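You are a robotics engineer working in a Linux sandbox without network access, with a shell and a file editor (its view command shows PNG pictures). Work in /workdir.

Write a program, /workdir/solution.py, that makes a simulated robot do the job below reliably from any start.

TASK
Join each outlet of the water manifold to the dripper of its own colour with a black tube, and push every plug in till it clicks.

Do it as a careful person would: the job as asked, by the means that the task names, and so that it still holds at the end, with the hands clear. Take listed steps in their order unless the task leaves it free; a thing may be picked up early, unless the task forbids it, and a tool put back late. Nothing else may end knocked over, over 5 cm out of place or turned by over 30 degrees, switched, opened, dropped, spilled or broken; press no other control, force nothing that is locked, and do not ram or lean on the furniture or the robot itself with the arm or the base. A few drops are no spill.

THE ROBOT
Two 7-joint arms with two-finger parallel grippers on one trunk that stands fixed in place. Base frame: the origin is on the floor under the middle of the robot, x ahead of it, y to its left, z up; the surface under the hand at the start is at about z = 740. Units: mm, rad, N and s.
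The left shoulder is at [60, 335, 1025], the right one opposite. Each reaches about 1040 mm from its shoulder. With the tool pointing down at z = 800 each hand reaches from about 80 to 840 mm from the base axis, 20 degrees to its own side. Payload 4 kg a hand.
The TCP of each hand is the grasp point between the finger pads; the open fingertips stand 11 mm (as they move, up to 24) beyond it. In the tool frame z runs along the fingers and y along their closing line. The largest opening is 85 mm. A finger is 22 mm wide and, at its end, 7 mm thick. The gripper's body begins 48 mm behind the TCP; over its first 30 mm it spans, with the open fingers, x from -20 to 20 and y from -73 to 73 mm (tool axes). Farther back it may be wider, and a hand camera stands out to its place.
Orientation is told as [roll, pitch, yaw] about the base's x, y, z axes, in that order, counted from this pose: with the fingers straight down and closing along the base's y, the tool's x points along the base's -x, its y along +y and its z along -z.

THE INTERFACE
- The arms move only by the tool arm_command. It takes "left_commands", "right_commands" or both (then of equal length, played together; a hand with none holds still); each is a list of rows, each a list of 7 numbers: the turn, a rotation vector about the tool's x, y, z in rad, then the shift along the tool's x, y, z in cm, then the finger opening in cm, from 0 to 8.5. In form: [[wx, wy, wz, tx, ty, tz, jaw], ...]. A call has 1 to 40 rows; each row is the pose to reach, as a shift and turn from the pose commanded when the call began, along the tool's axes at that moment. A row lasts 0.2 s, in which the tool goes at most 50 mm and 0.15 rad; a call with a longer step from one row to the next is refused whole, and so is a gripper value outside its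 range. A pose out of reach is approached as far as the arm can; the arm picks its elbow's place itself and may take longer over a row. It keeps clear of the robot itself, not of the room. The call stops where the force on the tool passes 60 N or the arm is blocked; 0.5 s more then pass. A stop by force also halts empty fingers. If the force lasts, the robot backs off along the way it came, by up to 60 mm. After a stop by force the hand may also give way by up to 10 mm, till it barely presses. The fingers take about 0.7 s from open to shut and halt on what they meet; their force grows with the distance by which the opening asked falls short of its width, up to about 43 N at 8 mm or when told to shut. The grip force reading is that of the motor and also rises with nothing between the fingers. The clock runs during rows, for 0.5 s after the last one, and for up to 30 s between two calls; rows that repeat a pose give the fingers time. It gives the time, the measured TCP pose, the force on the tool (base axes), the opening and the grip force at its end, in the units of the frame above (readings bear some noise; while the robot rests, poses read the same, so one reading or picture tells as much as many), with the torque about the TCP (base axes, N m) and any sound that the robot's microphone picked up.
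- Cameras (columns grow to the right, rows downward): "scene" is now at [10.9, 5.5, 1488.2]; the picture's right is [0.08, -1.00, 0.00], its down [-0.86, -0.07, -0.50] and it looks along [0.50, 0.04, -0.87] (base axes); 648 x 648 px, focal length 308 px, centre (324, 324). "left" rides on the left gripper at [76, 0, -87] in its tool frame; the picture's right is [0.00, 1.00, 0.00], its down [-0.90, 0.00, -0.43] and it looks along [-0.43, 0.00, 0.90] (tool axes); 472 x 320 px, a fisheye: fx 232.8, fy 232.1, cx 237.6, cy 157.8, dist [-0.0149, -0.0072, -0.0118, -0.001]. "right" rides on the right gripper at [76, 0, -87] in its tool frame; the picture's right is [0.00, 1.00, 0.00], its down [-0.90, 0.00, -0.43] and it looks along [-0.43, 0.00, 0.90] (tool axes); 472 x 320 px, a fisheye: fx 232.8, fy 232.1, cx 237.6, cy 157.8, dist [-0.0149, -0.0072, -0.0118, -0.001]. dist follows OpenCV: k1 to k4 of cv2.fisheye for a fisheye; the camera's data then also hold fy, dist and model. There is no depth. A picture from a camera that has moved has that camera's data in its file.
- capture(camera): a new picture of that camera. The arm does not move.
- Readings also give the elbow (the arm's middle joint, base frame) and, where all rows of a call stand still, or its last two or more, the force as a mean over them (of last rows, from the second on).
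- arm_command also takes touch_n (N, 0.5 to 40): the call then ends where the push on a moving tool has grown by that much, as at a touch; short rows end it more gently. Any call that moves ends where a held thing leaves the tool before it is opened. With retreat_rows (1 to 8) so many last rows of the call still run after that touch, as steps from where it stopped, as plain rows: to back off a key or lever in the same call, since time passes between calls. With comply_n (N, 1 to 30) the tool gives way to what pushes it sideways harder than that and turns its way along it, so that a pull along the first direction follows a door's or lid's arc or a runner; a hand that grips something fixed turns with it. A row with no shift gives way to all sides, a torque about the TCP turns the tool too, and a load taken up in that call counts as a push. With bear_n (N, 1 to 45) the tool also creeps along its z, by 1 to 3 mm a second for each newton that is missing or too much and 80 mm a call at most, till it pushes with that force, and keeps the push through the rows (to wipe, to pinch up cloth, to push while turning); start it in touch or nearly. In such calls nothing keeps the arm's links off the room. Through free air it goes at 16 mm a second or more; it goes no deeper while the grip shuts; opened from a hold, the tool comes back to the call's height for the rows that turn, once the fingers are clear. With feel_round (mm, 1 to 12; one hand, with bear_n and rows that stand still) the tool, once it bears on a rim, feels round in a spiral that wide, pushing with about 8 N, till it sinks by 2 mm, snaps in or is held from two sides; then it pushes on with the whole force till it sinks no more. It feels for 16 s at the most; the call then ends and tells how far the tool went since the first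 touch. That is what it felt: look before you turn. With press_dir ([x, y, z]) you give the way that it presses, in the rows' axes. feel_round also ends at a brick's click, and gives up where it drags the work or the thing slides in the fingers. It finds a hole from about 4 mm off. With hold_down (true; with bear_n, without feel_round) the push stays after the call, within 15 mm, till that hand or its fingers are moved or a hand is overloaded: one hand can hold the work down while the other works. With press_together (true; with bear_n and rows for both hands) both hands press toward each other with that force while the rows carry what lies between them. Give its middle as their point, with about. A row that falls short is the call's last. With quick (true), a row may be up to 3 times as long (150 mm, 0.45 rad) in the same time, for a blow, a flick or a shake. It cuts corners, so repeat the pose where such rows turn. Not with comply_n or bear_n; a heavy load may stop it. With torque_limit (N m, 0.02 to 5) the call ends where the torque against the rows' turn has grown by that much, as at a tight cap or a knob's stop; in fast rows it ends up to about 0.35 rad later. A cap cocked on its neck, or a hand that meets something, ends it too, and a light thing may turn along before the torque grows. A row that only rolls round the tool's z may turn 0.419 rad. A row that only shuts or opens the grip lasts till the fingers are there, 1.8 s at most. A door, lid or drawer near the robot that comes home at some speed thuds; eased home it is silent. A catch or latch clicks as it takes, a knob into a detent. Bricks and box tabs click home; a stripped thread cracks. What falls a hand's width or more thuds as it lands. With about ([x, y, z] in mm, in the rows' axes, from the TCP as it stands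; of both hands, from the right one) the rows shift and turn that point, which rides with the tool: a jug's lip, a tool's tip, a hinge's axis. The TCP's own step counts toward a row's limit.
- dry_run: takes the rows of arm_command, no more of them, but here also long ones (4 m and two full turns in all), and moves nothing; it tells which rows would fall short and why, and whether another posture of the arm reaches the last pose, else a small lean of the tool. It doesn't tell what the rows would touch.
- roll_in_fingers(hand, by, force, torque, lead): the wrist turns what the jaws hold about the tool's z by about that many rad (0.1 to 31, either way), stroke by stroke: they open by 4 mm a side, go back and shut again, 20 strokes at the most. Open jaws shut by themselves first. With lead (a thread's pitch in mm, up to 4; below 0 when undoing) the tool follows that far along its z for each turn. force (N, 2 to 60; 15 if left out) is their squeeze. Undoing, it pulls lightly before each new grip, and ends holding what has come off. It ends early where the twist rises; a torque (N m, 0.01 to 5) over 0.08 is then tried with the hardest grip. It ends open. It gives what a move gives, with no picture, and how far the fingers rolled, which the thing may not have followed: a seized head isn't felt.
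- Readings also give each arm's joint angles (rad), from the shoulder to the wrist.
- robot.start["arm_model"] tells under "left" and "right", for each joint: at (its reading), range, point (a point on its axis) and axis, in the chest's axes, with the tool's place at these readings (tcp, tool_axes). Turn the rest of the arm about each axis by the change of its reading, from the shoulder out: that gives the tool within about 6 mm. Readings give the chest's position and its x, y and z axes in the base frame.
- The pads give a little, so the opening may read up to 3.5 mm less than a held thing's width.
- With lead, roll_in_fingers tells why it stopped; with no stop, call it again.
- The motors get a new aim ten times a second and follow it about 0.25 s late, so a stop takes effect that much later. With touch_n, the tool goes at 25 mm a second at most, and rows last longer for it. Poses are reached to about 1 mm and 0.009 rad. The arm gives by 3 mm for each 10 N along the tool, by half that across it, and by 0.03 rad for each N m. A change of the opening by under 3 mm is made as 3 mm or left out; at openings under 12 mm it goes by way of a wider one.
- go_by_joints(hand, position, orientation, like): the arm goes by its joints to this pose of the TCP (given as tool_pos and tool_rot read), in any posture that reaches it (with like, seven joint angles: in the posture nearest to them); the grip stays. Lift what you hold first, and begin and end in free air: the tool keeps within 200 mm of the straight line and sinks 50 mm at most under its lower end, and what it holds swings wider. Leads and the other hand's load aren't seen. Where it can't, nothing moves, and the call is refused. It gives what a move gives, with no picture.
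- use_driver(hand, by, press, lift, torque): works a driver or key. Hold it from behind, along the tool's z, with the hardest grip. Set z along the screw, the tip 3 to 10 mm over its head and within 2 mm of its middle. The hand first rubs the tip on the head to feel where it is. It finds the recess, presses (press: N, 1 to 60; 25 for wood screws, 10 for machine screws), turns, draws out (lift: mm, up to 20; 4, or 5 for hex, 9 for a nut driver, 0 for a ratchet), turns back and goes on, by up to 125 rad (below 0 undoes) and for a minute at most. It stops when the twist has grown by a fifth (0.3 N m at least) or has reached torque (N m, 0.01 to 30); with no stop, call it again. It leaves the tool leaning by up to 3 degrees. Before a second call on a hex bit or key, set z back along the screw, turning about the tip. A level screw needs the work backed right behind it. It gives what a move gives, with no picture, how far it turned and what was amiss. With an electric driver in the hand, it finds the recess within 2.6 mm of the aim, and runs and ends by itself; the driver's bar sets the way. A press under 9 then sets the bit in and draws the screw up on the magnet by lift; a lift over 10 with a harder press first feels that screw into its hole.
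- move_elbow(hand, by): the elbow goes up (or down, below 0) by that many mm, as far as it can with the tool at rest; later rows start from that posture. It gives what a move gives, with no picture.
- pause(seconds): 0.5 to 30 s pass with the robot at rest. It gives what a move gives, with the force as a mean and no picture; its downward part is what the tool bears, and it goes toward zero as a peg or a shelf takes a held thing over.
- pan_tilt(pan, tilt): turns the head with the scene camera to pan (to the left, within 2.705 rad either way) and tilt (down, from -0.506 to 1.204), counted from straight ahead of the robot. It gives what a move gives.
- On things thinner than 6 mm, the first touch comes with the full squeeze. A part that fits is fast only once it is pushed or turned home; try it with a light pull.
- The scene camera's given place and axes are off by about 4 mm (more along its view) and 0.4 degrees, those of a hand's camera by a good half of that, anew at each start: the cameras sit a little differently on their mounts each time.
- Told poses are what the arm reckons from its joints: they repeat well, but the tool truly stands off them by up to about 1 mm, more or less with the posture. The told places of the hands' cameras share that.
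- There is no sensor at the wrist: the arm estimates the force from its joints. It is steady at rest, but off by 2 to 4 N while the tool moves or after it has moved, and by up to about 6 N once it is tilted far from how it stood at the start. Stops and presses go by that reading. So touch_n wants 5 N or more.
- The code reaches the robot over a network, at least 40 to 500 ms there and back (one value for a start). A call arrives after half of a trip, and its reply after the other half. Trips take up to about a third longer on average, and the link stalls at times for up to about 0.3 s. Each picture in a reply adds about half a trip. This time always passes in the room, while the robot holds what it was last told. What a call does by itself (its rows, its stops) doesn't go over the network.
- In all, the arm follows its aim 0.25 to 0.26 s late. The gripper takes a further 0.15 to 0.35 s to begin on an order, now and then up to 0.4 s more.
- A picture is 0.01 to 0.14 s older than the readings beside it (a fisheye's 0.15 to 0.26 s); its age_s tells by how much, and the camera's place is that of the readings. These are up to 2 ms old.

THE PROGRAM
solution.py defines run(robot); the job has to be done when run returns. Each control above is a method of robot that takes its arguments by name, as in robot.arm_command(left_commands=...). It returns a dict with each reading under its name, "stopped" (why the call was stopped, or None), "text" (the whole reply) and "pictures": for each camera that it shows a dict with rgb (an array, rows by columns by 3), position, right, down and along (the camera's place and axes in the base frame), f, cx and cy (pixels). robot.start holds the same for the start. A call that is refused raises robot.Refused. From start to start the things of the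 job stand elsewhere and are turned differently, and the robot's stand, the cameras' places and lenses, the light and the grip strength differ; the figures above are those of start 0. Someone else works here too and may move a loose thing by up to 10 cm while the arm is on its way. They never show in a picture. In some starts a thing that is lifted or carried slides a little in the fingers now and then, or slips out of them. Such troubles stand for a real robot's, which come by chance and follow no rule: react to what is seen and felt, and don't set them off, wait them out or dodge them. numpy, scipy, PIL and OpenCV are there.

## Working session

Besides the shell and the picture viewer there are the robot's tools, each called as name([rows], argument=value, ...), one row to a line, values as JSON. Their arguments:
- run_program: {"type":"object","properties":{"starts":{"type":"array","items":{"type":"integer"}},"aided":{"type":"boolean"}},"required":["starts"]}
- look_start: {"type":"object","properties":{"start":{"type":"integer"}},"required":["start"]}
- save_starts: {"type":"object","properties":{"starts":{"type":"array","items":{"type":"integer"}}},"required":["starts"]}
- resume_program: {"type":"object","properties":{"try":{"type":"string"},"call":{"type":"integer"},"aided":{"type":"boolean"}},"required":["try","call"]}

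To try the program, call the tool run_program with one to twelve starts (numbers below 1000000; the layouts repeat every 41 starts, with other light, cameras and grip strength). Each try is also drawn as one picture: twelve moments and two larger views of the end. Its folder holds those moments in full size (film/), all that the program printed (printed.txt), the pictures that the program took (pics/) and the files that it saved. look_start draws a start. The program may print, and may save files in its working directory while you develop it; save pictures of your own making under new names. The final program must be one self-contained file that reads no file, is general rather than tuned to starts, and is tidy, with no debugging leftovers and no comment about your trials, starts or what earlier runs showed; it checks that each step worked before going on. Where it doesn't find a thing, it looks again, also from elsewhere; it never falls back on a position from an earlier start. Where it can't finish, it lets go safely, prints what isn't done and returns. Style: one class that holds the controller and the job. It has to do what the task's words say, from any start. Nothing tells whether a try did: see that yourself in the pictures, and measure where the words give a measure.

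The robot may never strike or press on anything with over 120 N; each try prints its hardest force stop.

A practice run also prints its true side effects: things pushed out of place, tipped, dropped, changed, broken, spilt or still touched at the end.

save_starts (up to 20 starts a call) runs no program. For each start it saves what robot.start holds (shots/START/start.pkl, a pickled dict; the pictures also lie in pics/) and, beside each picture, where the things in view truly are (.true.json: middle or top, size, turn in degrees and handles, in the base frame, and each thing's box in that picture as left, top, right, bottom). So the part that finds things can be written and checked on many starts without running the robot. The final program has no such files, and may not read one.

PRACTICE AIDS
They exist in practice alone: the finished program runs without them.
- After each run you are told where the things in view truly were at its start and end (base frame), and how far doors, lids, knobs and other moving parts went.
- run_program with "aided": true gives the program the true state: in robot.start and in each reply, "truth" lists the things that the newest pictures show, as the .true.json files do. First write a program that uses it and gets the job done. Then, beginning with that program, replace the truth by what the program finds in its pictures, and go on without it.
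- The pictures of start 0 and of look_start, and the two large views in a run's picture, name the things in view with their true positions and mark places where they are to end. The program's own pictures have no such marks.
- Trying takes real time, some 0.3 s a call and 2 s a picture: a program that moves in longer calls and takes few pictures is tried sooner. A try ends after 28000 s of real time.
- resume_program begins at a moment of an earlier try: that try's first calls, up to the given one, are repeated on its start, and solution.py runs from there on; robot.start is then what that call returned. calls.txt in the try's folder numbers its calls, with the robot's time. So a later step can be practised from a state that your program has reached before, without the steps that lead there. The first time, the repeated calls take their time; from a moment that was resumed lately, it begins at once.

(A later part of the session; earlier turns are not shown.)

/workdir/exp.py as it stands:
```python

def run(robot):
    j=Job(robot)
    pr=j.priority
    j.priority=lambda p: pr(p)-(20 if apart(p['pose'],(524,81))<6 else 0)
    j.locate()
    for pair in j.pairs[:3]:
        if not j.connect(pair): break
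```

```bash
cd /workdir && ls && cat build.sh mk.sh && wc -l core.py job.py && cat job.py
```

```text
base.py
build.sh
cal.pkl
core.py
exp.py
fix.json
job.py
lib.py
mk.sh
mont.py
mt.py
pics
runs
shots
solution.py
start0
t_cal.py
t_fix.py
t_misc.py
t_plug.py
t_rough.py
v
#!/bin/bash
cd /workdir
if [ "$1" = final ]; then cat core.py job.py | grep -v '#D$' | cat -s > /tmp/s.py; python3 - <<'P'
import re
s=''.join(l for l in open('/workdir/core.py').readlines()+open('/workdir/job.py').readlines() if not l.rstrip().endswith('#D'))
s=re.sub(r'\n\n\n+(    [^ ])',r'\n\n\1',s)
open('/workdir/solution.py','w').write(s)
P
else cat core.py job.py > solution.py; fi
python3 -c "import ast;ast.parse(open('/workdir/solution.py').read())" && wc -l solution.py
#!/bin/bash
# usage: mk.sh exp.py  -> solution.py = core + job (without run) + exp
cd /workdir; cat core.py job.py $1 > solution.py
  317 core.py
  497 job.py
  814 total
OTHER = {"left": "right", "right": "left"}
CLEAR_Z = 920.0
HANG_Z = 1140.0
GAP = 30.0
SEATED = 11.0
CALIBRATION_VIEWS = ((140, 150, 960, 0, 0, 0), (30, 115, 885, 0, -0.2, 0), (70, 170, 900, -0.35, 0, 1.2))
SURVEY_VIEWS = ((140, 150, 960), (140, 380, 960), (60, 130, 930), (190, 130, 900))
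SPAN = 305.0
LAYING_PATH = ((0.15, 260), (0.45, 170), (0.75, 80), (0.9, 40), (1.0, 25))
POSTURE = [-0.45, 0.33, -0.8, 1.75, 0.25, 1.3, 1.95]
PUSHES = [(depth, tilt) for depth in (24, 34) for tilt in (-0.03, -0.09, -0.15, -0.21, -0.06, 0.03, 0.09, 0.15)]


def reaches(hand, pose):
    wrist = pose[:3] - 310 * frame(pose)[:, 2]
    return 258 < np.linalg.norm(wrist - [60, 335 * SIDE[hand], 1025]) < 715


def at_height(pose, z):
    return np.array([*pose[:2], z, *pose[3:]], float)


def shifted(pose, by):
    return pose + np.r_[by, 0, 0, 0]


class Job:
    def __init__(self, robot):
        self.robot = robot
        self.state = robot.start
        self.sounds = []
        self.aim = {hand: np.zeros(6) for hand in SIDE}
        self.jaw = {hand: 85.0 for hand in SIDE}
        self.lean = {hand: 0.0 for hand in SIDE}
        self.tip = {hand: np.zeros(3) for hand in SIDE}
        self.place = self.ahead = self.holes = self.mounts = self.edge = None
        self.pairs = []
        self.seated = set()
        self.bad_hold = set()
        self.failures = []
        self.curl = 0.0
        self.span = SPAN
        self.layings = 0

    def log(self, *a):  #D
        print(f"{self.state['time']:6.1f}", *[np.round(x, 2).tolist() if isinstance(x, (np.ndarray, float, np.floating)) else x for x in a])  #D

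    def truth(self, what, hand):  #D
        if "truth" not in self.robot.start: return  #D
        T = [t for t in self.robot.capture(camera=hand)["truth"] if t["name"] == "tube plug"]  #D
        p = self.pose(hand)  #D
        t = min(T, key=lambda t: np.linalg.norm(np.array(t["centre"]) - p[:3]))  #D
        self.log("  TRUTH", what, hand, frame(p).T @ (np.array(t["centre"]) - p[:3]), t["centre"][2], "tilt", t["tilt"], p[3:5])  #D

    # Controller

    def note(self, reply):
        self.state = reply
        if reply.get("heard"): self.log("heard", reply["heard"])  #D
        self.sounds.append(str(reply.get("heard") or ""))

    def heard(self, sound, since):
        return any(sound in sounds for sounds in self.sounds[since:])

    def capture(self, camera):
        reply = self.robot.capture(camera=camera)
        self.sounds.append(str(reply.get("heard") or ""))
        return reply["pictures"][camera]

    def view(self, hand):
        return remount(self.capture(hand), self.mounts[hand])

    def pose(self, hand):
        """The measured [x, y, z, roll, pitch, yaw] of a hand, its yaw counted on through whole turns."""
        yaw, roll, pitch = Rotation.from_euler("xyz", self.state[hand + "_tool_rot"]).as_euler("ZXY")
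        last = self.aim[hand][5]
        return np.array([*self.state[hand + "_tool_pos"], roll, pitch, last + wrap(yaw - last)])

    def row(self, hand, pose):
        back = frame(self.aim[hand]).T
        turn = Rotation.from_matrix(back @ frame(pose)).as_rotvec()
        return [*map(float, turn), *map(float, back @ (pose - self.aim[hand])[:3] / 10), self.jaw[hand] / 10]

    def move(self, paths, step=40.0, loaded=False, **guard):
        """Takes the hands through their poses together; tells whether they went all the way.

        A loaded hand is sprung back from its aim, so it goes on from that aim and isn't expected to arrive.
        """
        if not loaded:
            self.aim.update({hand: self.pose(hand) for hand in paths})
        tracks = {hand: [self.aim[hand]] for hand in paths}
        for leg in range(max(map(len, paths.values()))):
            ways = {hand: np.array(path[min(leg, len(path) - 1)], float) - tracks[hand][-1] for hand, path in paths.items()}
            rows = int(max(max(np.linalg.norm(way[:3]) / step, np.abs(way[3:]).sum() / 0.14) for way in ways.values())) + 1
            for hand, track in tracks.items():
                track += list(track[-1] + np.outer(np.arange(1, rows + 1) / rows, ways[hand]))
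        tracks = {hand: track[1:] + track[-1:] for hand, track in tracks.items()}
        for first in range(0, len(tracks[next(iter(paths))]), 22):
            parts = {hand: track[first:first + 22] for hand, track in tracks.items()}
            commands = {hand + "_commands": [self.row(hand, pose) for pose in part] for hand, part in parts.items()}
            self.note(self.robot.arm_command(**commands, **guard))
            self.aim.update({hand: part[-1] for hand, part in parts.items()})
            errors = np.abs([self.pose(hand) - self.aim[hand] for hand in paths])
            if self.state["stopped"] or (not loaded and (errors[:, :3].max() > 12 or errors[:, 3:].max() > 0.1)):
                for h in paths: self.log("  short", h, self.aim[h], self.pose(h) - self.aim[h], str(self.state["stopped"])[:75], self.state[h + "_wrist_force"], self.state[h + "_joint angles"])  #D
                self.aim.update({hand: self.pose(hand) for hand in paths})
                return False
        return True

    def grip(self, hand, opening):
        self.jaw[hand] = opening
        self.note(self.robot.arm_command(**{hand + "_commands": [self.row(hand, self.aim[hand])]}))

    def holds(self, hand):
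        return self.jaw[hand] == 0 and 11 < self.state[hand + "_opening"] < 19

    def over(self, hand, goal):
        """The way to a goal that passes above the tubes and the manifold."""
        here = self.pose(hand)
        return [at_height(here, max(here[2], CLEAR_Z)), at_height(goal, max(goal[2], CLEAR_Z)), goal]

    def aside(self, hand, y):
        """The way that takes an empty hand clear of the other one, which is to work at y."""
        side = SIDE[hand]
        return self.over(hand, np.array([420, side * max(300, side * y + 300), 980, 0, 0, side * np.pi / 2]))

    def home(self, x=420, y=300):
        """Raises both empty hands and brings the arms into the posture that leaves the wrists room to turn."""
        for hand, side in SIDE.items():
            self.move({hand: [at_height(self.pose(hand), max(self.pose(hand)[2], 1000))]})
            goal = np.array([x, y * side, 1020, 0, 0, 0.8 * side], float)
            try:
                self.note(self.robot.go_by_joints(hand=hand, position=goal[:3].tolist(), orientation=goal[3:].tolist(), like=POSTURE))
                self.aim[hand] = goal
            except self.robot.Refused:
                self.log("refused home", hand)  #D
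                self.move({hand: [goal]})
            self.log("home", hand, self.pose(hand), self.state[hand + "_joint angles"])  #D

    def at(self, back, left, z):
        return np.array([*self.place[:2], z]) - back * heading(self.place[2]) + left * heading(self.place[2] + np.pi / 2)

    # Looking

    def locate(self):
        """Finds the sockets, the table's edge and the pairs of equal colour."""
        for x, y, tilt in ((420, 300, 0.95), (380, 420, 0.85), (350, 450, 1.1)):
            self.home(x, y)
            self.note(self.robot.pan_tilt(pan=0, tilt=tilt))
            self.place = rough_place(remount(self.capture("scene"), np.zeros(6)))
            if self.place is None:
                continue
            pictures = self.socket_pictures()
            self.place, self.mounts, sightings, good = calibrate(pictures, self.place)
            self.log("place", self.place, good.sum(), [len(s) for s in sightings])  #D
            if good.sum() >= 20:
                views = [remount(picture, self.mounts[hand]) for hand, picture in pictures]
                self.holes, self.ahead = lattice(self.place), heading(self.place[2])
                self.edge = np.mean([table_edge(view, self.place) for view in views[:2]])
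                self.plan(list(match_colours(views, sightings, self.place)))
                return True
        return False

    def socket_pictures(self):
        pictures = []
        for back, out, z, roll, pitch, yaw in CALIBRATION_VIEWS:
            self.move({hand: [[*self.at(back, out * side, z), roll * side, pitch, self.place[2] + yaw * side]]
                       for hand, side in SIDE.items()})
            pictures += [(hand, self.capture(hand)) for hand in SIDE]
        return pictures

    def plan(self, drippers):
        """Orders the pairs so that an outlet is plugged before a tube hangs over it from the dripper above."""
        columns = list(range(COLUMNS))[::1 if self.place[1] < 0 else -1]
        column = columns[0]
        while columns:
            column = column if column in columns else columns[0]
            columns.remove(column)
            outlet = drippers.index(column)
            self.pairs.append(dict(zip(SIDE, sorted([(0, outlet), (1, column)], key=lambda socket: socket[1]))))
            column = outlet
        self.log("edge", self.edge, "pairs", [list(p.values()) for p in self.pairs])  #D

    def survey(self, back, out, z):
        self.jaw = {hand: 85.0 for hand in SIDE}
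        goals = {hand: self.at(back, out * side, z) for hand, side in SIDE.items()}
        self.move({hand: self.over(hand, np.r_[goal, 0, 0, SIDE[hand] * np.clip((abs(goal[1]) - 250) / 250, 0, 0.8)])
                   for hand, goal in goals.items()})
        return distinct([plug for hand in SIDE for plug in self.plugs_in(self.view(hand))])

    def plugs_in(self, view):
        return find_plugs(view, (self.edge, view["eye"][1] - 270), (self.place[0] - 22, view["eye"][1] + 270), 1.25)

    # Getting a tube into both hands

    def setbacks(self, spot):
        return sum(apart(spot, other) < 25 for other in self.failures)

    def priority(self, plug):
        """Lower is better: a plug that lies free, but where a fitted tube will soon cover it."""
        x, y, _ = plug["pose"]
        spans = [sorted(self.holes[socket][1] for socket in pair.values())
                 for pair in self.pairs if not self.seated.issuperset(pair.values())]
        covered = next((turn for turn, (low, high) in enumerate(spans)
                        if low - 45 < y < high + 45 and x > self.place[0] - 170), 3)
        return (min(covered, 3) + min(plug["crowd"], 150) / 25 + 8 * (1 - plug["match"]) + abs(y) / 1000
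                + 4 * self.setbacks(plug["pose"]))

    def grasp_pose(self, hand, plug):
        """Fingertips just above the table and just behind the plug's middle; the camera is on the tube's side."""
        yaw = SIDE[hand] * ((SIDE[hand] * plug[2] + 0.2) % (2 * np.pi) - 0.2)
        for pitch in (0, -0.12, 0.12, -0.24, 0.24):
            pose = np.array([plug[0], plug[1], PLUG_Z, 0, pitch, yaw])
            pose = shifted(pose, -5 * heading(yaw) - (18.7 + 11 * abs(pitch)) * frame(pose)[:, 2])
            if reaches(hand, pose):
                return pose
        return None

    def pick(self, hand, plug):
        """Takes a lying plug, after a close look at it."""
        grasp = self.grasp_pose(hand, plug)
        self.jaw[hand] = GAP
        if grasp is None or not self.move({hand: self.over(hand, shifted(grasp, [0, 0, 60] + 20 * heading(plug[2])))}):
            return False
        again = [seen["pose"] for seen in find_plugs(self.view(hand), plug[:2] - 25, plug[:2] + 25, 1.0)
                 if apart(seen["pose"], plug) < 12 and abs(wrap(seen["pose"][2] - plug[2])) < 0.4]
        self.log("pick", hand, plug, [np.round(a - plug, 2).tolist() for a in again])  #D
        grasp = self.grasp_pose(hand, again[0]) if again else None
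        if grasp is None:
            return False
        self.move({hand: [shifted(grasp, [0, 0, 25])]})
        self.truth('lying', hand)  #D
        self.move({hand: [grasp]}, step=5, touch_n=8)
        if self.pose(hand)[2] < grasp[2] + 2.5:
            self.grip(hand, 0)
        self.log("  grasp", self.pose(hand) - grasp, self.state[hand + "_opening"], self.state[hand + "_wrist_force"])  #D
        if not self.holds(hand):
            self.grip(hand, GAP)
            self.move({hand: [at_height(grasp, CLEAR_Z)]})
            return False
        self.truth('gripped', hand)  #D
        self.lean[hand] = grasp[4]
        tip = np.array([*again[0][:2], PLUG_Z]) + PLUG_PARTS[-1][1] * heading(again[0][2])
        self.tip[hand] = frame(grasp).T @ (tip - self.pose(hand)[:3]) * [1, 0, 1]
        return True

    def take_tube(self):
        """Takes one plug of a loose tube and draws the tube out from among the others."""
        plugs = []
        for view in SURVEY_VIEWS:
            plugs = distinct(plugs + self.survey(*view))
            if any(not self.setbacks(plug["pose"]) for plug in plugs):
                break
        self.log("survey", [(*np.round(p["pose"][:2]).astype(int).tolist(), round(float(self.priority(p)), 1)) for p in plugs])  #D
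        if not plugs:
            return False
        plug = min(plugs, key=self.priority)["pose"]
        self.failures.append(plug)
        hand = "left" if plug[1] > 0 else "right"
        side = SIDE[hand]
        self.move({OTHER[hand]: self.aside(OTHER[hand], plug[1])})
        if not self.pick(hand, plug):
            return True
        across = [(other["pose"] - plug)[:2] @ heading(plug[2] + np.pi / 2)[:2] for other in plugs
                  if 25 < apart(other["pose"], plug) < 60]
        self.curl, self.span, self.layings = -side * 30.0 * np.sign(sum(np.sign(across))), SPAN, 0
        here = self.pose(hand)
        front = np.array([min(here[0], max(self.edge + 40, 330)), here[1], 840, 0, here[4], here[5]])
        hang = np.array([max(self.edge + 70, 330), here[1], HANG_Z, 0, here[4], side * np.pi / 2])
        if self.move({hand: [shifted(here, [0, 0, 35]), front, hang]}, touch_n=10):
            self.failures.pop()
        elif self.holds(hand):
            self.bad_hold.add(hand)
        return True

    def laying_path(self, hand, spot):
        """The way of a hand that lowers a hanging tube and lays it along the table's edge, its far plug at spot.

        A kinked tube spans less; then the hand ends leaning back, to leave room for the other one.
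        """
        side, x = SIDE[hand], max(spot[0] - self.curl, self.edge + 45)
        path = [np.array([x, spot[1] + side * out * self.span, 785 + up * self.span / SPAN, 0, self.lean[hand], side * np.pi / 2])
                for out, up in LAYING_PATH]
        path[-1][4] += np.clip((270 - self.span) / 130, 0, 0.9)
        return [at_height(path[0], HANG_Z), *path]

    def laying_spot(self, hand, view):
        side = SIDE[hand]
        xs, ys = np.arange(self.edge - 20, self.place[0] - 30, 2.0), np.arange(-400, 400, 2.0)
        room = np.minimum(room_map(view, xs, ys), xs[:, None] - self.edge)

        def merit(spot):
            track = room[np.searchsorted(xs, spot[0]), np.abs(ys - spot[1] + side * 15) < 50]
            return (min(track.min(), 70) + track.mean() / 10 - abs(spot[1]) / 25 - 25 * self.setbacks(spot)
                    - 100 * sum(not reaches(hand, pose) for pose in self.laying_path(hand, spot)))

        spot = max((np.array([self.edge + inward, side * y]) for inward in range(55, 130, 10)
                    for y in range(-220, 160, 10)), key=merit)
        self.log("spot", spot, merit(spot), "curl", self.curl)  #D
        return spot

    def take_other_end(self, hand):
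        """Lays the held tube out so that its far plug lies free, and takes that with the other hand."""
        side, other = SIDE[hand], OTHER[hand]
        x = max(self.edge + 70, 330)
        hang = [[x, y, HANG_Z, 0, self.lean[hand], side * np.pi / 2] for y in (side * max(side * self.pose(hand)[1], 0), side * 330)]
        self.jaw[other] = 85.0
        if not (self.move({hand: hang}, step=30)
                and self.move({other: self.over(other, np.array([self.place[0] - 140, -side * 70, 960, 0, 0, 0]))})):
            return
        view = self.view(other)
        spot = self.laying_spot(hand, view)
        before = self.plugs_in(view)
        self.failures.append(spot)
        path = self.laying_path(hand, spot)
        lookout = np.array([self.place[0] - 140, spot[1] - side * 50, 960, 0, 0, -side * 0.2])
        if not (self.move({other: self.over(other, shifted(lookout, [0, -side * 270, 0]) - [0, 0, 0, 0, 0, side * 0.7])})
                and self.move({hand: path}, step=25) and self.move({other: [lookout]})):
            return

        def doubt(plug):
            x, y, yaw = plug["pose"]
            span = apart((x, y), path[-1])
            lay_there = any(apart(old["pose"], (x, y)) < 6 and abs(wrap(old["pose"][2] - yaw)) < 0.2 for old in before)
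            return (abs(span - self.span) / 200 + abs(wrap(yaw + side * np.pi / 2)) / 2 + 8 * (1 - plug["match"])
                    + 3 * (lay_there or not 100 < span < 350))

        self.capture("scene")  #D
        plugs = self.plugs_in(self.view(other))
        self.log("landed", [(np.round(p["pose"], 2).tolist(), p["crowd"], round(float(doubt(p)), 1)) for p in plugs if doubt(p) < 3])  #D
        plug = min(plugs, key=doubt, default=None)
        if plug is None or doubt(plug) > 3:
            self.curl = -45.0 if self.curl > -45 else 0.0
            return
        span = apart(plug["pose"], path[-1])
        cramped = span < min(245, self.span - 30)
        self.curl, self.span = plug["pose"][0] - path[-1][0], min(span, SPAN)
        self.layings += 1
        self.jaw[other] = GAP
        if not cramped and plug["crowd"] < 50 * self.layings and self.pick(other, plug["pose"]):
            if self.joined(hand):
                self.failures.pop()
            else:
                self.bad_hold.add(other)

    def joined(self, hand):
        """Tells whether both hands have the same tube, by drawing it gently taut."""
        side, other = SIDE[hand], OTHER[hand]
        here, there = self.pose(hand), self.pose(other)
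        slack, near, far = ([here[0], here[1] - side * span, CLEAR_Z, 0, self.lean[other], -side * np.pi / 2]
                            for span in (270, 320, 420))
        if not self.move({hand: [here, at_height(here, 880), [*here[:2], CLEAR_Z, 0, self.lean[hand], here[5]]],
                          other: [shifted(there, [0, 0, 30]), [here[0], here[1] - side * 290, 880, *there[3:]], near]}):
            return False
        self.truth('lifted', other)  #D
        taut = not self.move({other: [far]}, step=4, touch_n=6)
        self.log("  taut", taut, abs(self.pose(other)[1] - self.pose(hand)[1]), self.state[other + "_wrist_force"], self.state[hand + "_wrist_force"])  #D
        self.move({other: [slack]})
        self.truth('after taut', other); self.truth('after taut', hand)  #D
        return taut

    def put_down(self, hand):
        """Lowers what the hand has to the table, in front of the fitted tubes, and lets it go."""
        self.log("put down", hand, self.pose(hand), self.state[hand + "_opening"])  #D
        if self.state[hand + "_opening"] > 2:
            if self.holds(OTHER[hand]):
                self.move({each: [np.r_[self.edge + 110, self.pose(each)[1:]]] for each in SIDE})
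            here = self.pose(hand)
            self.move({hand: [np.r_[max(here[0], self.edge + 110), here[1], 785, 0, here[4:]]]}, touch_n=10)
        self.grip(hand, GAP)
        self.move({hand: [at_height(self.pose(hand), CLEAR_Z)]})
        self.bad_hold.discard(hand)

    # Plugging

    def holding(self, hand, tip, roll, tilt=0.0, turn=0.0):
        """The hand's pose that has its plug's tip at a point; it leans outward by roll and turns outward by turn."""
        pose = np.array([*tip, -SIDE[hand] * roll, self.lean[hand] + tilt, self.place[2] + SIDE[hand] * turn])
        return shifted(pose, -frame(pose) @ self.tip[hand])

    def plug_tip(self, hand):
        return self.pose(hand)[:3] + frame(self.pose(hand)) @ self.tip[hand]

    def roll_for(self, hand, socket):
        """How far the hand has to lean outward to reach a socket, and to keep clear of the other hand at an outlet."""
        rolls = np.arange(0 if socket[0] else 0.2, 0.8, 0.04)
        deep = self.holes[socket] + 22 * self.ahead
        return next((roll for roll in rolls if reaches(hand, self.holding(hand, deep, roll))), rolls[-1])

    def line_up(self, hand, socket, depth):
        """Brings the hand to where its plug's tip is depth into the socket; the other hand carries the far plug along."""
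        side, other = SIDE[hand], OTHER[hand]
        hole = self.holes[socket]
        goal = self.holding(hand, hole + depth * self.ahead + [0, 0, 0.8], self.roll_for(hand, socket))
        paths = {hand: [at_height(goal, CLEAR_Z)]}
        if self.holds(other):
            beside = self.at(30, hole[1] - self.place[1] - side * 205, CLEAR_Z - 20)
            paths[other] = [self.holding(other, beside, 0.35, turn=0.3)]
        elif not self.move({other: self.aside(other, goal[1])}):
            return False
        self.log("line up", hand, socket, goal)  #D
        return (self.move(paths) and self.move({hand: [shifted(goal, [0, 0, 45])]}, step=25)
                and self.move({hand: [goal]}, step=5, touch_n=10))

    def push_home(self, hand, mouth, roll):
        """Pushes the plug in, rocking it in case it sits askew in the fingers, till it clicks or misses the hole."""
        since = len(self.sounds)
        for depth, tilt in PUSHES:
            self.move({hand: [self.holding(hand, mouth + depth * self.ahead, roll, tilt)]}, step=3, loaded=True)
            self.log("  push", depth, tilt, self.plug_tip(hand) - mouth, self.state[hand + "_wrist_force"], self.state[hand + "_moment"][1], self.state[hand + "_opening"])  #D
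            if self.heard("snap", since) or not self.holds(hand) or (self.plug_tip(hand) - mouth) @ self.ahead < 4:
                return

    def plug_in(self, hand, socket):
        """Pushes the held plug in till it clicks and lets go of it."""
        mouth, roll = self.holes[socket] + [0, 0, 0.8], self.roll_for(hand, socket)
        since = len(self.sounds)
        if self.line_up(hand, socket, -8):
            self.capture(hand); self.truth('lined up', hand)  #D
            self.push_home(hand, mouth, roll)
            if self.holds(hand) and not self.heard("snap", since):
                self.move({hand: [self.holding(hand, mouth - 3 * self.ahead, roll)]}, step=4, loaded=True)
                self.note(self.robot.arm_command(**{hand + "_commands": [self.row(hand, self.aim[hand])] * 2}, bear_n=14,
                                                 feel_round=7, press_dir=(frame(self.aim[hand]).T @ self.ahead).tolist()))
                self.aim[hand] = self.pose(hand)
                found = self.plug_tip(hand) - mouth
                self.log("  feel", found, self.pose(hand)[3:], self.state[hand + "_wrist_force"], self.state["stopped"])  #D
                if self.holds(hand) and not self.heard("snap", since):
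                    self.push_home(hand, mouth + found - found @ self.ahead * self.ahead, roll)
        if self.heard("snap", since):
            self.seated.add(socket)
            self.let_go(hand)
            self.capture("scene")  #D
        else:
            self.bad_hold.add(hand)
            self.move({hand: [shifted(self.pose(hand), -25 * self.ahead)]}, step=4, loaded=True)
            self.move({hand: [at_height(self.pose(hand), CLEAR_Z)]})

    def let_go(self, hand):
        """Takes the load off a seated plug, opens the fingers and draws them away."""
        self.move({hand: [self.pose(hand)]}, step=5, loaded=True)
        self.grip(hand, GAP)
        clear = shifted(self.pose(hand), -35 * frame(self.pose(hand))[:, 2])
        self.move({hand: [clear, at_height(clear, CLEAR_Z + 30)]})

    def unplug(self, hand, socket):
        """Takes a seated plug out again, to get at a tube whose other plug was lost."""
        self.log("unplug", hand, socket)  #D
        self.jaw[hand], self.lean[hand], self.tip[hand] = GAP, 0.0, np.array([-25.5, 0, 18.7])
        since = len(self.sounds)
        if self.line_up(hand, socket, SEATED):
            self.grip(hand, 0)
        for depth in (-25, -45):
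            if self.holds(hand) and not self.heard("pop", since):
                tip = self.holes[socket] + depth * self.ahead
                self.move({hand: [self.holding(hand, tip, self.roll_for(hand, socket))]}, step=3, loaded=True)
                self.log("  pull", self.plug_tip(hand) - self.holes[socket], self.state[hand + "_wrist_force"], self.state[hand + "_opening"])  #D
        if self.heard("pop", since):
            self.seated.discard(socket)
            self.move({hand: [shifted(self.pose(hand), -10 * self.ahead), at_height(self.pose(hand), CLEAR_Z)]})
        else:
            self.let_go(hand)

    def connect(self, pair):
        """Joins two sockets, {hand: socket}; each round does the next step from how things stand."""
        for _ in range(14):
            seated = [hand for hand in SIDE if pair[hand] in self.seated]
            held = [hand for hand in SIDE if self.holds(hand) and hand not in self.bad_hold]
            spoilt = [hand for hand in SIDE if self.jaw[hand] == 0 and hand not in held]
            self.log("state", seated, held, spoilt)  #D
            if len(seated) == 2:
                return True
            if len(seated) + len(held) == 2:
                hand = min(held, key=pair.get)
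                self.plug_in(hand, pair[hand])
            elif spoilt and not (seated and self.holds(spoilt[0])):
                self.put_down(spoilt[0])
            elif seated:
                self.unplug(seated[0], pair[seated[0]])
            elif held:
                self.take_other_end(held[0])
            elif not self.take_tube():
                return False
        return False

    def run(self):
        if not self.locate():
            print("Not done: the manifold wasn't found.")
            return
        for pair in self.pairs:
            if not self.connect(pair):
                break
        self.socket_pictures()


def run(robot):
    Job(robot).run()
```

```bash
cd /workdir && cat core.py
```

```text
import itertools

import cv2
import numpy as np
from scipy.optimize import least_squares, linear_sum_assignment
from scipy.spatial.transform import Rotation

SIDE = {"left": 1, "right": -1}
TABLE = 740.0
DOWN = np.diag([-1.0, 1.0, -1.0])
COLUMNS = 6
SPACING = 76.0
SETBACK = (0.0, 70.0)
HEIGHT = (34.0, 104.0)
PLUG_Z = TABLE + 7.0
PLUG_PARTS = ((-30.0, -20.5, 2.3, 2.3), (-20.5, -12.5, 3.2, 4.5), (-12.5, 9.5, 7.6, 7.6), (9.5, 20.5, 2.7, 2.7))


def frame(pose):
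    return Rotation.from_euler("ZXY", [pose[5], pose[3], pose[4]]).as_matrix() @ DOWN


def heading(yaw):
    return np.array([np.cos(yaw), np.sin(yaw), 0.0])


def wrap(angle):
    return (angle + np.pi) % (2 * np.pi) - np.pi


def remount(picture, error):
    axes = np.array([picture["right"], picture["down"], picture["along"]])
    return dict(picture, eye=picture["position"] + error[:3] @ axes,
                axes=Rotation.from_rotvec(error[3:]).as_matrix() @ axes)


def project(view, points):
    q = (np.asarray(points, float) - view["eye"]) @ view["axes"].T
    if "dist" in view:
        radius = np.hypot(q[..., 0], q[..., 1]) + 1e-9
        angle = np.minimum(np.arctan2(radius, q[..., 2]), 1.4)
        scale = angle * np.polyval([*view["dist"][::-1], 1.0], angle ** 2) / radius
    else:
        scale = 1 / np.maximum(q[..., 2], 1.0)
    return q[..., :2] * scale[..., None] * [view["f"], view.get("fy", view["f"])] + [view["cx"], view["cy"]]


def grid(origin, first, second, along_first, along_second):
    return (np.asarray(origin, float) + along_first[:, None, None] * np.asarray(first, float)
            + along_second[None, :, None] * np.asarray(second, float))


def sample(view, image, points, outside=0):
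    pixels = project(view, points).astype(np.float32)
    return cv2.remap(image, pixels[..., 0], pixels[..., 1], cv2.INTER_LINEAR, borderValue=outside)


def lattice(place):
    """Hole centres [row, column] of the fixture at (x, y, yaw); row 0 are the outlets, column 0 is leftmost."""
    across = ((COLUMNS - 1) / 2 - np.arange(COLUMNS))[:, None] * SPACING * heading(place[2] + np.pi / 2)
    return np.array([[place[0], place[1], TABLE + up] + back * heading(place[2]) + across
                     for back, up in zip(SETBACK, HEIGHT)])


def coloured_spots(rgb):
    """Pixels of the small patches whose colour stands out most from their surroundings."""
    chroma = cv2.cvtColor(rgb.astype(np.float32) / 255, cv2.COLOR_RGB2Lab)[..., 1:].copy()
    contrast = np.linalg.norm(cv2.GaussianBlur(chroma, (0, 0), 2) - cv2.GaussianBlur(chroma, (0, 0), 5), axis=2)
    rows, columns = np.nonzero((contrast == cv2.dilate(contrast, np.ones((11, 11)))) & (contrast > 8))
    best = np.argsort(-contrast[rows, columns])[:30]
    return np.c_[columns[best], rows[best]].astype(float)


def rough_place(view):
    spots = coloured_spots(view["rgb"])
    if len(spots) < 7:
        return None
    rays = np.c_[(spots - [view["cx"], view["cy"]]) / view["f"], np.ones(len(spots))] @ view["axes"]
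    level = view["eye"] + rays * ((TABLE + HEIGHT[0] - view["eye"][2]) / rays[:, 2:])

    def misses(place):
        cubes = lattice(place).reshape(-1, 3) + 10 * heading(place[2]) + [0, 0, 4]
        offsets = project(view, cubes)[:, None] - spots
        nearest = np.linalg.norm(offsets, axis=2).argmin(1)
        return offsets[np.arange(len(cubes)), nearest]

    def misfit(place):
        return np.minimum(np.linalg.norm(misses(place), axis=1), 4).sum()

    guesses = []
    for (i, a), (j, b) in itertools.permutations(enumerate(level), 2):
        steps = round(np.linalg.norm(a - b) / SPACING)
        yaw = wrap(np.arctan2(a[1] - b[1], a[0] - b[0]) - np.pi / 2)
        if 2 <= steps < COLUMNS and abs(np.linalg.norm(a - b) - steps * SPACING) < 10 and abs(yaw) < 0.8:
            for column in range(COLUMNS - steps):
                middle = a - ((COLUMNS - 1) / 2 - column) * SPACING * heading(yaw + np.pi / 2) - 8 * heading(yaw)
                guesses.append([middle[0], middle[1], yaw])
    if not guesses:
        return None
    place = least_squares(lambda p: misses(p).ravel(), min(guesses, key=misfit), loss="cauchy",
                          x_scale=[1, 1, 0.01]).x
    return place if (np.linalg.norm(misses(place), axis=1) < 3).sum() >= 8 else None


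def face_patch(view, hole, yaw, half):
    """The picture laid on the socket's face, at 0.5 mm a pixel, and the points it was taken at."""
    steps = np.arange(-half, half + 0.25, 0.5)
    points = grid(hole, [0, 0, 1], heading(yaw + np.pi / 2), steps, steps)
    return sample(view, view["rgb"].astype(np.float32), points), points


def hole_response(view, hole, yaw, reach):
    """How much each spot within reach of the expected one looks like a dark hole in a plain face."""
    patch, points = face_patch(view, hole, yaw, reach + 8)
    light = patch.max(2)
    v, u = np.mgrid[-16:17, -16:17].reshape(2, -1) / 2
    radius = np.hypot(u, v)
    inside = radius <= 8
    shading = np.linalg.qr(np.c_[inside, u * inside, v * inside])[0]
    shape = np.clip(radius - 3, 0, 1.5) * inside
    shape -= shading @ (shading.T @ shape)

    def correlate(image, kernel):
        return cv2.filter2D(image.astype(float), -1, kernel.reshape(33, 33))[16:-16, 16:-16]

    spread = correlate(light ** 2, inside * 1.0) - sum(correlate(light, base) ** 2 for base in shading.T)
    score = correlate(light, shape / np.linalg.norm(shape)) / np.sqrt(np.maximum(spread, 0) + 9 * inside.sum())
    return score, points[16:-16, 16:-16]


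def faces_camera(view, hole, yaw):
    sight = view["eye"] - hole
    u, v = project(view, hole)
    return 30 < u < 442 and 15 < v < 300 and -sight @ heading(yaw) > 0.4 * np.linalg.norm(sight)


def find_holes(view, place, reach):
    """Pixels of the open holes, by (row, column); all are sought together first, then each by itself."""
    holes = lattice(place)
    maps = {key: hole_response(view, holes[key], place[2], reach) for key in np.ndindex(holes.shape[:2])
            if faces_camera(view, holes[key], place[2])}
    found = {}
    for key, (score, points) in maps.items():
        together = sum(cv2.dilate(np.maximum(other, 0) ** 3, np.ones((5, 5)))
                       for (row, _), (other, _) in maps.items() if row == key[0])
        shift = points[np.unravel_index(together.argmax(), score.shape)]
        score = np.where(np.linalg.norm(points - shift, axis=2) < 4, score, 0)
        if score.max() > 0.7:
            weight = np.maximum(score - 0.85 * score.max(), 0)
            found[key] = project(view, np.tensordot(weight, points) / weight.sum())
    return found


def calibrate(pictures, place):
    """Fits the fixture's place and the hand cameras' mounting errors to the holes in (hand, picture) pairs."""
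    prior = np.tile([2.0, 2.0, 3.0, 0.005, 0.005, 0.005], 2)

    def mounts(x):
        return dict(zip(SIDE, x[3:].reshape(2, 6)))

    def residuals(x):
        holes, out = lattice(x), [x[3:] / prior]
        for (hand, picture), found in zip(pictures, sightings):
            view = remount(picture, mounts(x)[hand])
            out += [(project(view, holes[key]) - pixel) / 0.5 for key, pixel in found.items()]
        return np.concatenate(out)

    def sight(x, reach):
        return [find_holes(remount(picture, mounts(x)[hand]), x, reach) for hand, picture in pictures]

    guesses = [np.r_[place + [ahead, 0, 0], np.zeros(12)] for ahead in (0, -12, 12, -24, 24, -36, 36)]
    x = max(guesses, key=lambda guess: sum(map(len, sight(guess, 16))))
    for reach in (16, 4):
        sightings = sight(x, reach)
        x = least_squares(residuals, x, loss="cauchy", f_scale=2.0, x_scale=np.r_[1, 1, 0.005, prior]).x
    good = np.linalg.norm(residuals(x)[12:].reshape(-1, 2), axis=1) < 3
    return x[:3], mounts(x), sightings, good


def match_colours(views, sightings, place):
    """For each outlet's column, the column of the dripper whose face has the same colour."""
    holes = lattice(place)
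    tints = np.zeros(holes.shape)
    for key in np.ndindex(holes.shape[:2]):
        faces = []
        for view in [view for view, found in zip(views, sightings) if key in found] or views:
            patch, points = face_patch(view, holes[key], place[2], 8)
            colour = np.median(patch[np.linalg.norm(points - holes[key], axis=2) > 5.5], axis=0) + 1
            faces.append(colour / np.linalg.norm(colour))
        tints[key] = np.median(faces, axis=0)
    return linear_sum_assignment(np.linalg.norm(tints[0][:, None] - tints[1], axis=2) ** 2)[1]


def table_edge(view, place):
    """The x at which the table ends in front of the manifold, or at which the view of it ends."""
    xs, ys = np.arange(place[0] - 150, place[0] - 450, -2.0), view["eye"][1] + np.arange(-200, 201.0, 4)
    points = grid([0, 0, TABLE], [1, 0, 0], [0, 1, 0], xs, ys)
    colour = np.log(sample(view, view["rgb"].astype(np.float32), points) + 5)
    step = np.median(np.linalg.norm(colour[3:] - colour[:-3], axis=2), axis=1)
    beyond = (step > max(0.1, 3 * np.median(step))) | (project(view, points[3:, len(ys) // 2])[:, 1] < 2)
    return xs[2 + np.argmax(beyond)] if beyond.any() else xs[-1]


def shade_map(view, xs, ys):
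    """Top view at the height of a lying plug: brightness as a share of the bare table's, and where it is seen."""
    points = grid([0, 0, PLUG_Z], [1, 0, 0], [0, 1, 0], xs, ys)
    light = sample(view, view["rgb"].astype(np.float32).mean(2), points)
    u, v = np.moveaxis(project(view, points), 2, 0)
    size = int(34 / (xs[1] - xs[0])) | 1
    smooth = cv2.GaussianBlur(light, (0, 0), 2 / (xs[1] - xs[0]))
    bare = cv2.GaussianBlur(cv2.morphologyEx(smooth, cv2.MORPH_CLOSE, np.ones((size, size), np.uint8)), (0, 0), size / 8)
    return light / (bare + 1), (np.hypot(u - 236, v - 160) < 225) & (v > 1) & (v < 200)


def plug_outline(along, across, slant=(0.0, 0.0)):
    """Share of each cell that a plug covers, seen along a line that leans by slant from the vertical."""
    cell = along[1] - along[0]
    canvas = np.zeros((4 * len(along), 4 * len(across)), np.uint8)
    angle = np.linspace(0, 2 * np.pi, 24, endpoint=False)
    ring = np.c_[slant[0] * np.sin(angle), np.cos(angle) + slant[1] * np.sin(angle)]
    for start, end, start_radius, end_radius in PLUG_PARTS:
        rim = np.r_[ring * start_radius + [start, 0], ring * end_radius + [end, 0]]
        pixels = ((rim - [along[0], across[0]]) / cell * 4 + 1.5)[:, ::-1]
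        cv2.fillConvexPoly(canvas, cv2.convexHull(np.round(pixels * 16).astype(np.int32)), 255, shift=4)
    return cv2.resize(canvas.astype(np.float32) / 255, (len(across), len(along)), interpolation=cv2.INTER_AREA)


def darkness(shade):
    return np.clip((0.92 - shade) / 0.3, 0, 1)


def plug_candidates(dark, cell):
    """(row, column, yaw) of the cells of a top view that look most like a plug's middle."""
    steps = np.arange(-round(28 / cell), round(28 / cell) + 1) * cell
    outline = plug_outline(steps, steps)
    near = cv2.dilate(outline, np.ones((int(9 / cell) | 1,) * 2, np.uint8)) * (steps[:, None] > -24)
    scores = []
    yaws = np.radians(np.arange(0, 360, 10))
    for yaw in yaws:
        turn = cv2.getRotationMatrix2D((len(steps) // 2,) * 2, np.degrees(yaw), 1)
        shape, weight = (cv2.warpAffine(image.astype(np.float32), turn, outline.shape) for image in (outline, near))
        weight /= weight.sum()
        shape -= (shape * weight).sum()
        shape /= np.sqrt((shape ** 2 * weight).sum())
        spread = cv2.filter2D(dark ** 2, -1, weight) - cv2.filter2D(dark, -1, weight) ** 2
        scores.append(cv2.filter2D(dark, -1, shape * weight) / np.sqrt(np.maximum(spread, 0) + 0.01))
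    best = np.max(scores, axis=0)
    peaks = (best == cv2.dilate(best, np.ones((int(14 / cell) | 1,) * 2, np.uint8))) & (best > 0.5)
    return [(row, column, yaws[np.argmax([score[row, column] for score in scores])])
            for row, column in zip(*np.nonzero(peaks))]


def plug_patch(shade, xs, ys, pose, along, across):
    points = grid([pose[0], pose[1], 0], heading(pose[2]), heading(pose[2] + np.pi / 2), along, across)
    cells = ((points[..., :2] - [xs[0], ys[0]]) / (xs[1] - xs[0])).astype(np.float32)
    return cv2.remap(shade, cells[..., 1], cells[..., 0], cv2.INTER_LINEAR, borderMode=cv2.BORDER_REPLICATE)


def fit_plug(view, shade, xs, ys, guess):
    """Refines a plug's (x, y, yaw of its tip) by its outline, and rates it.

    match: how well the outline fits; paler: how much lighter it is than its tube; crowd: mm^2 of tube at its flanks.
    """
    along, across = np.arange(-25, 27.0), np.arange(-25, 26.0)
    sight = np.array([guess[0], guess[1], PLUG_Z]) - view["eye"]
    slant = [sight @ heading(guess[2] + turn) / -sight[2] for turn in (0, np.pi / 2)]
    outline = cv2.GaussianBlur(plug_outline(along, across, slant), (0, 0), 0.7)
    weight = cv2.dilate(outline, np.ones((7, 7), np.uint8))

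    def misfit(pose):
        return (weight * (darkness(plug_patch(shade, xs, ys, pose, along, across)) - outline)).ravel()

    scale = np.array([1, 1, 0.06])
    step = least_squares(lambda s: misfit(guess + (s - 10) * scale), np.full(3, 10.0), diff_step=0.04,
                         loss="soft_l1", f_scale=0.3, max_nfev=20).x
    pose = guess + (step - 10) * scale
    patch = plug_patch(shade, xs, ys, pose, along, across)
    body = patch[np.ix_(np.abs(along + 1.5) < 8, np.abs(across) < 5)]
    tube = plug_patch(shade, xs, ys, pose, np.arange(-32, -23.0), np.arange(-4, 5.0)).min(1)
    flanks = (np.abs(along[:, None] + 5) < 15) & (np.abs(across) < 24) & (cv2.dilate(outline, np.ones((5, 5))) < 0.1)
    return {"pose": pose, "match": 1 - (misfit(pose) ** 2).sum() / (outline ** 2).sum(),
            "paler": np.percentile(body, 25) - np.median(tube), "crowd": float((patch[flanks] < 0.5).sum())}


def apart(first, second):
    return np.hypot(first[0] - second[0], first[1] - second[1])


def distinct(plugs):
    kept = []
    for plug in sorted(plugs, key=lambda plug: -plug["match"]):
        if all(apart(plug["pose"], other["pose"]) > 14 for other in kept):
            kept.append(plug)
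    return kept


def find_plugs(view, low, high, cell):
    """Plugs that lie on the table between the corners low and high."""
    xs, ys = (np.arange(a - 40, b + 40, cell) for a, b in zip(low, high))
    shade, seen = shade_map(view, xs, ys)
    plugs = []
    for row, column, yaw in plug_candidates(darkness(shade), cell):
        if seen[row, column] and low[0] < xs[row] < high[0] and low[1] < ys[column] < high[1]:
            guesses = ([xs[row], ys[column], yaw], [xs[row] - 3 * np.cos(yaw), ys[column] - 3 * np.sin(yaw), yaw + np.pi])
            plug = max((fit_plug(view, shade, xs, ys, np.array(guess)) for guess in guesses), key=lambda fit: fit["match"])
            if plug["match"] > 0.86 or (plug["match"] > 0.7 and plug["paler"] > 0.15):
                plugs.append(plug)
    return distinct(plugs)


def room_map(view, xs, ys):
    """For each cell of the table, the distance to the nearest thing or unseen spot."""
    shade, seen = shade_map(view, xs, ys)
    clear = (cv2.GaussianBlur(shade, (0, 0), 0.7) > 0.7) & seen
    return cv2.distanceTransform(clear.astype(np.uint8), cv2.DIST_L2, 5) * (xs[1] - xs[0])
```

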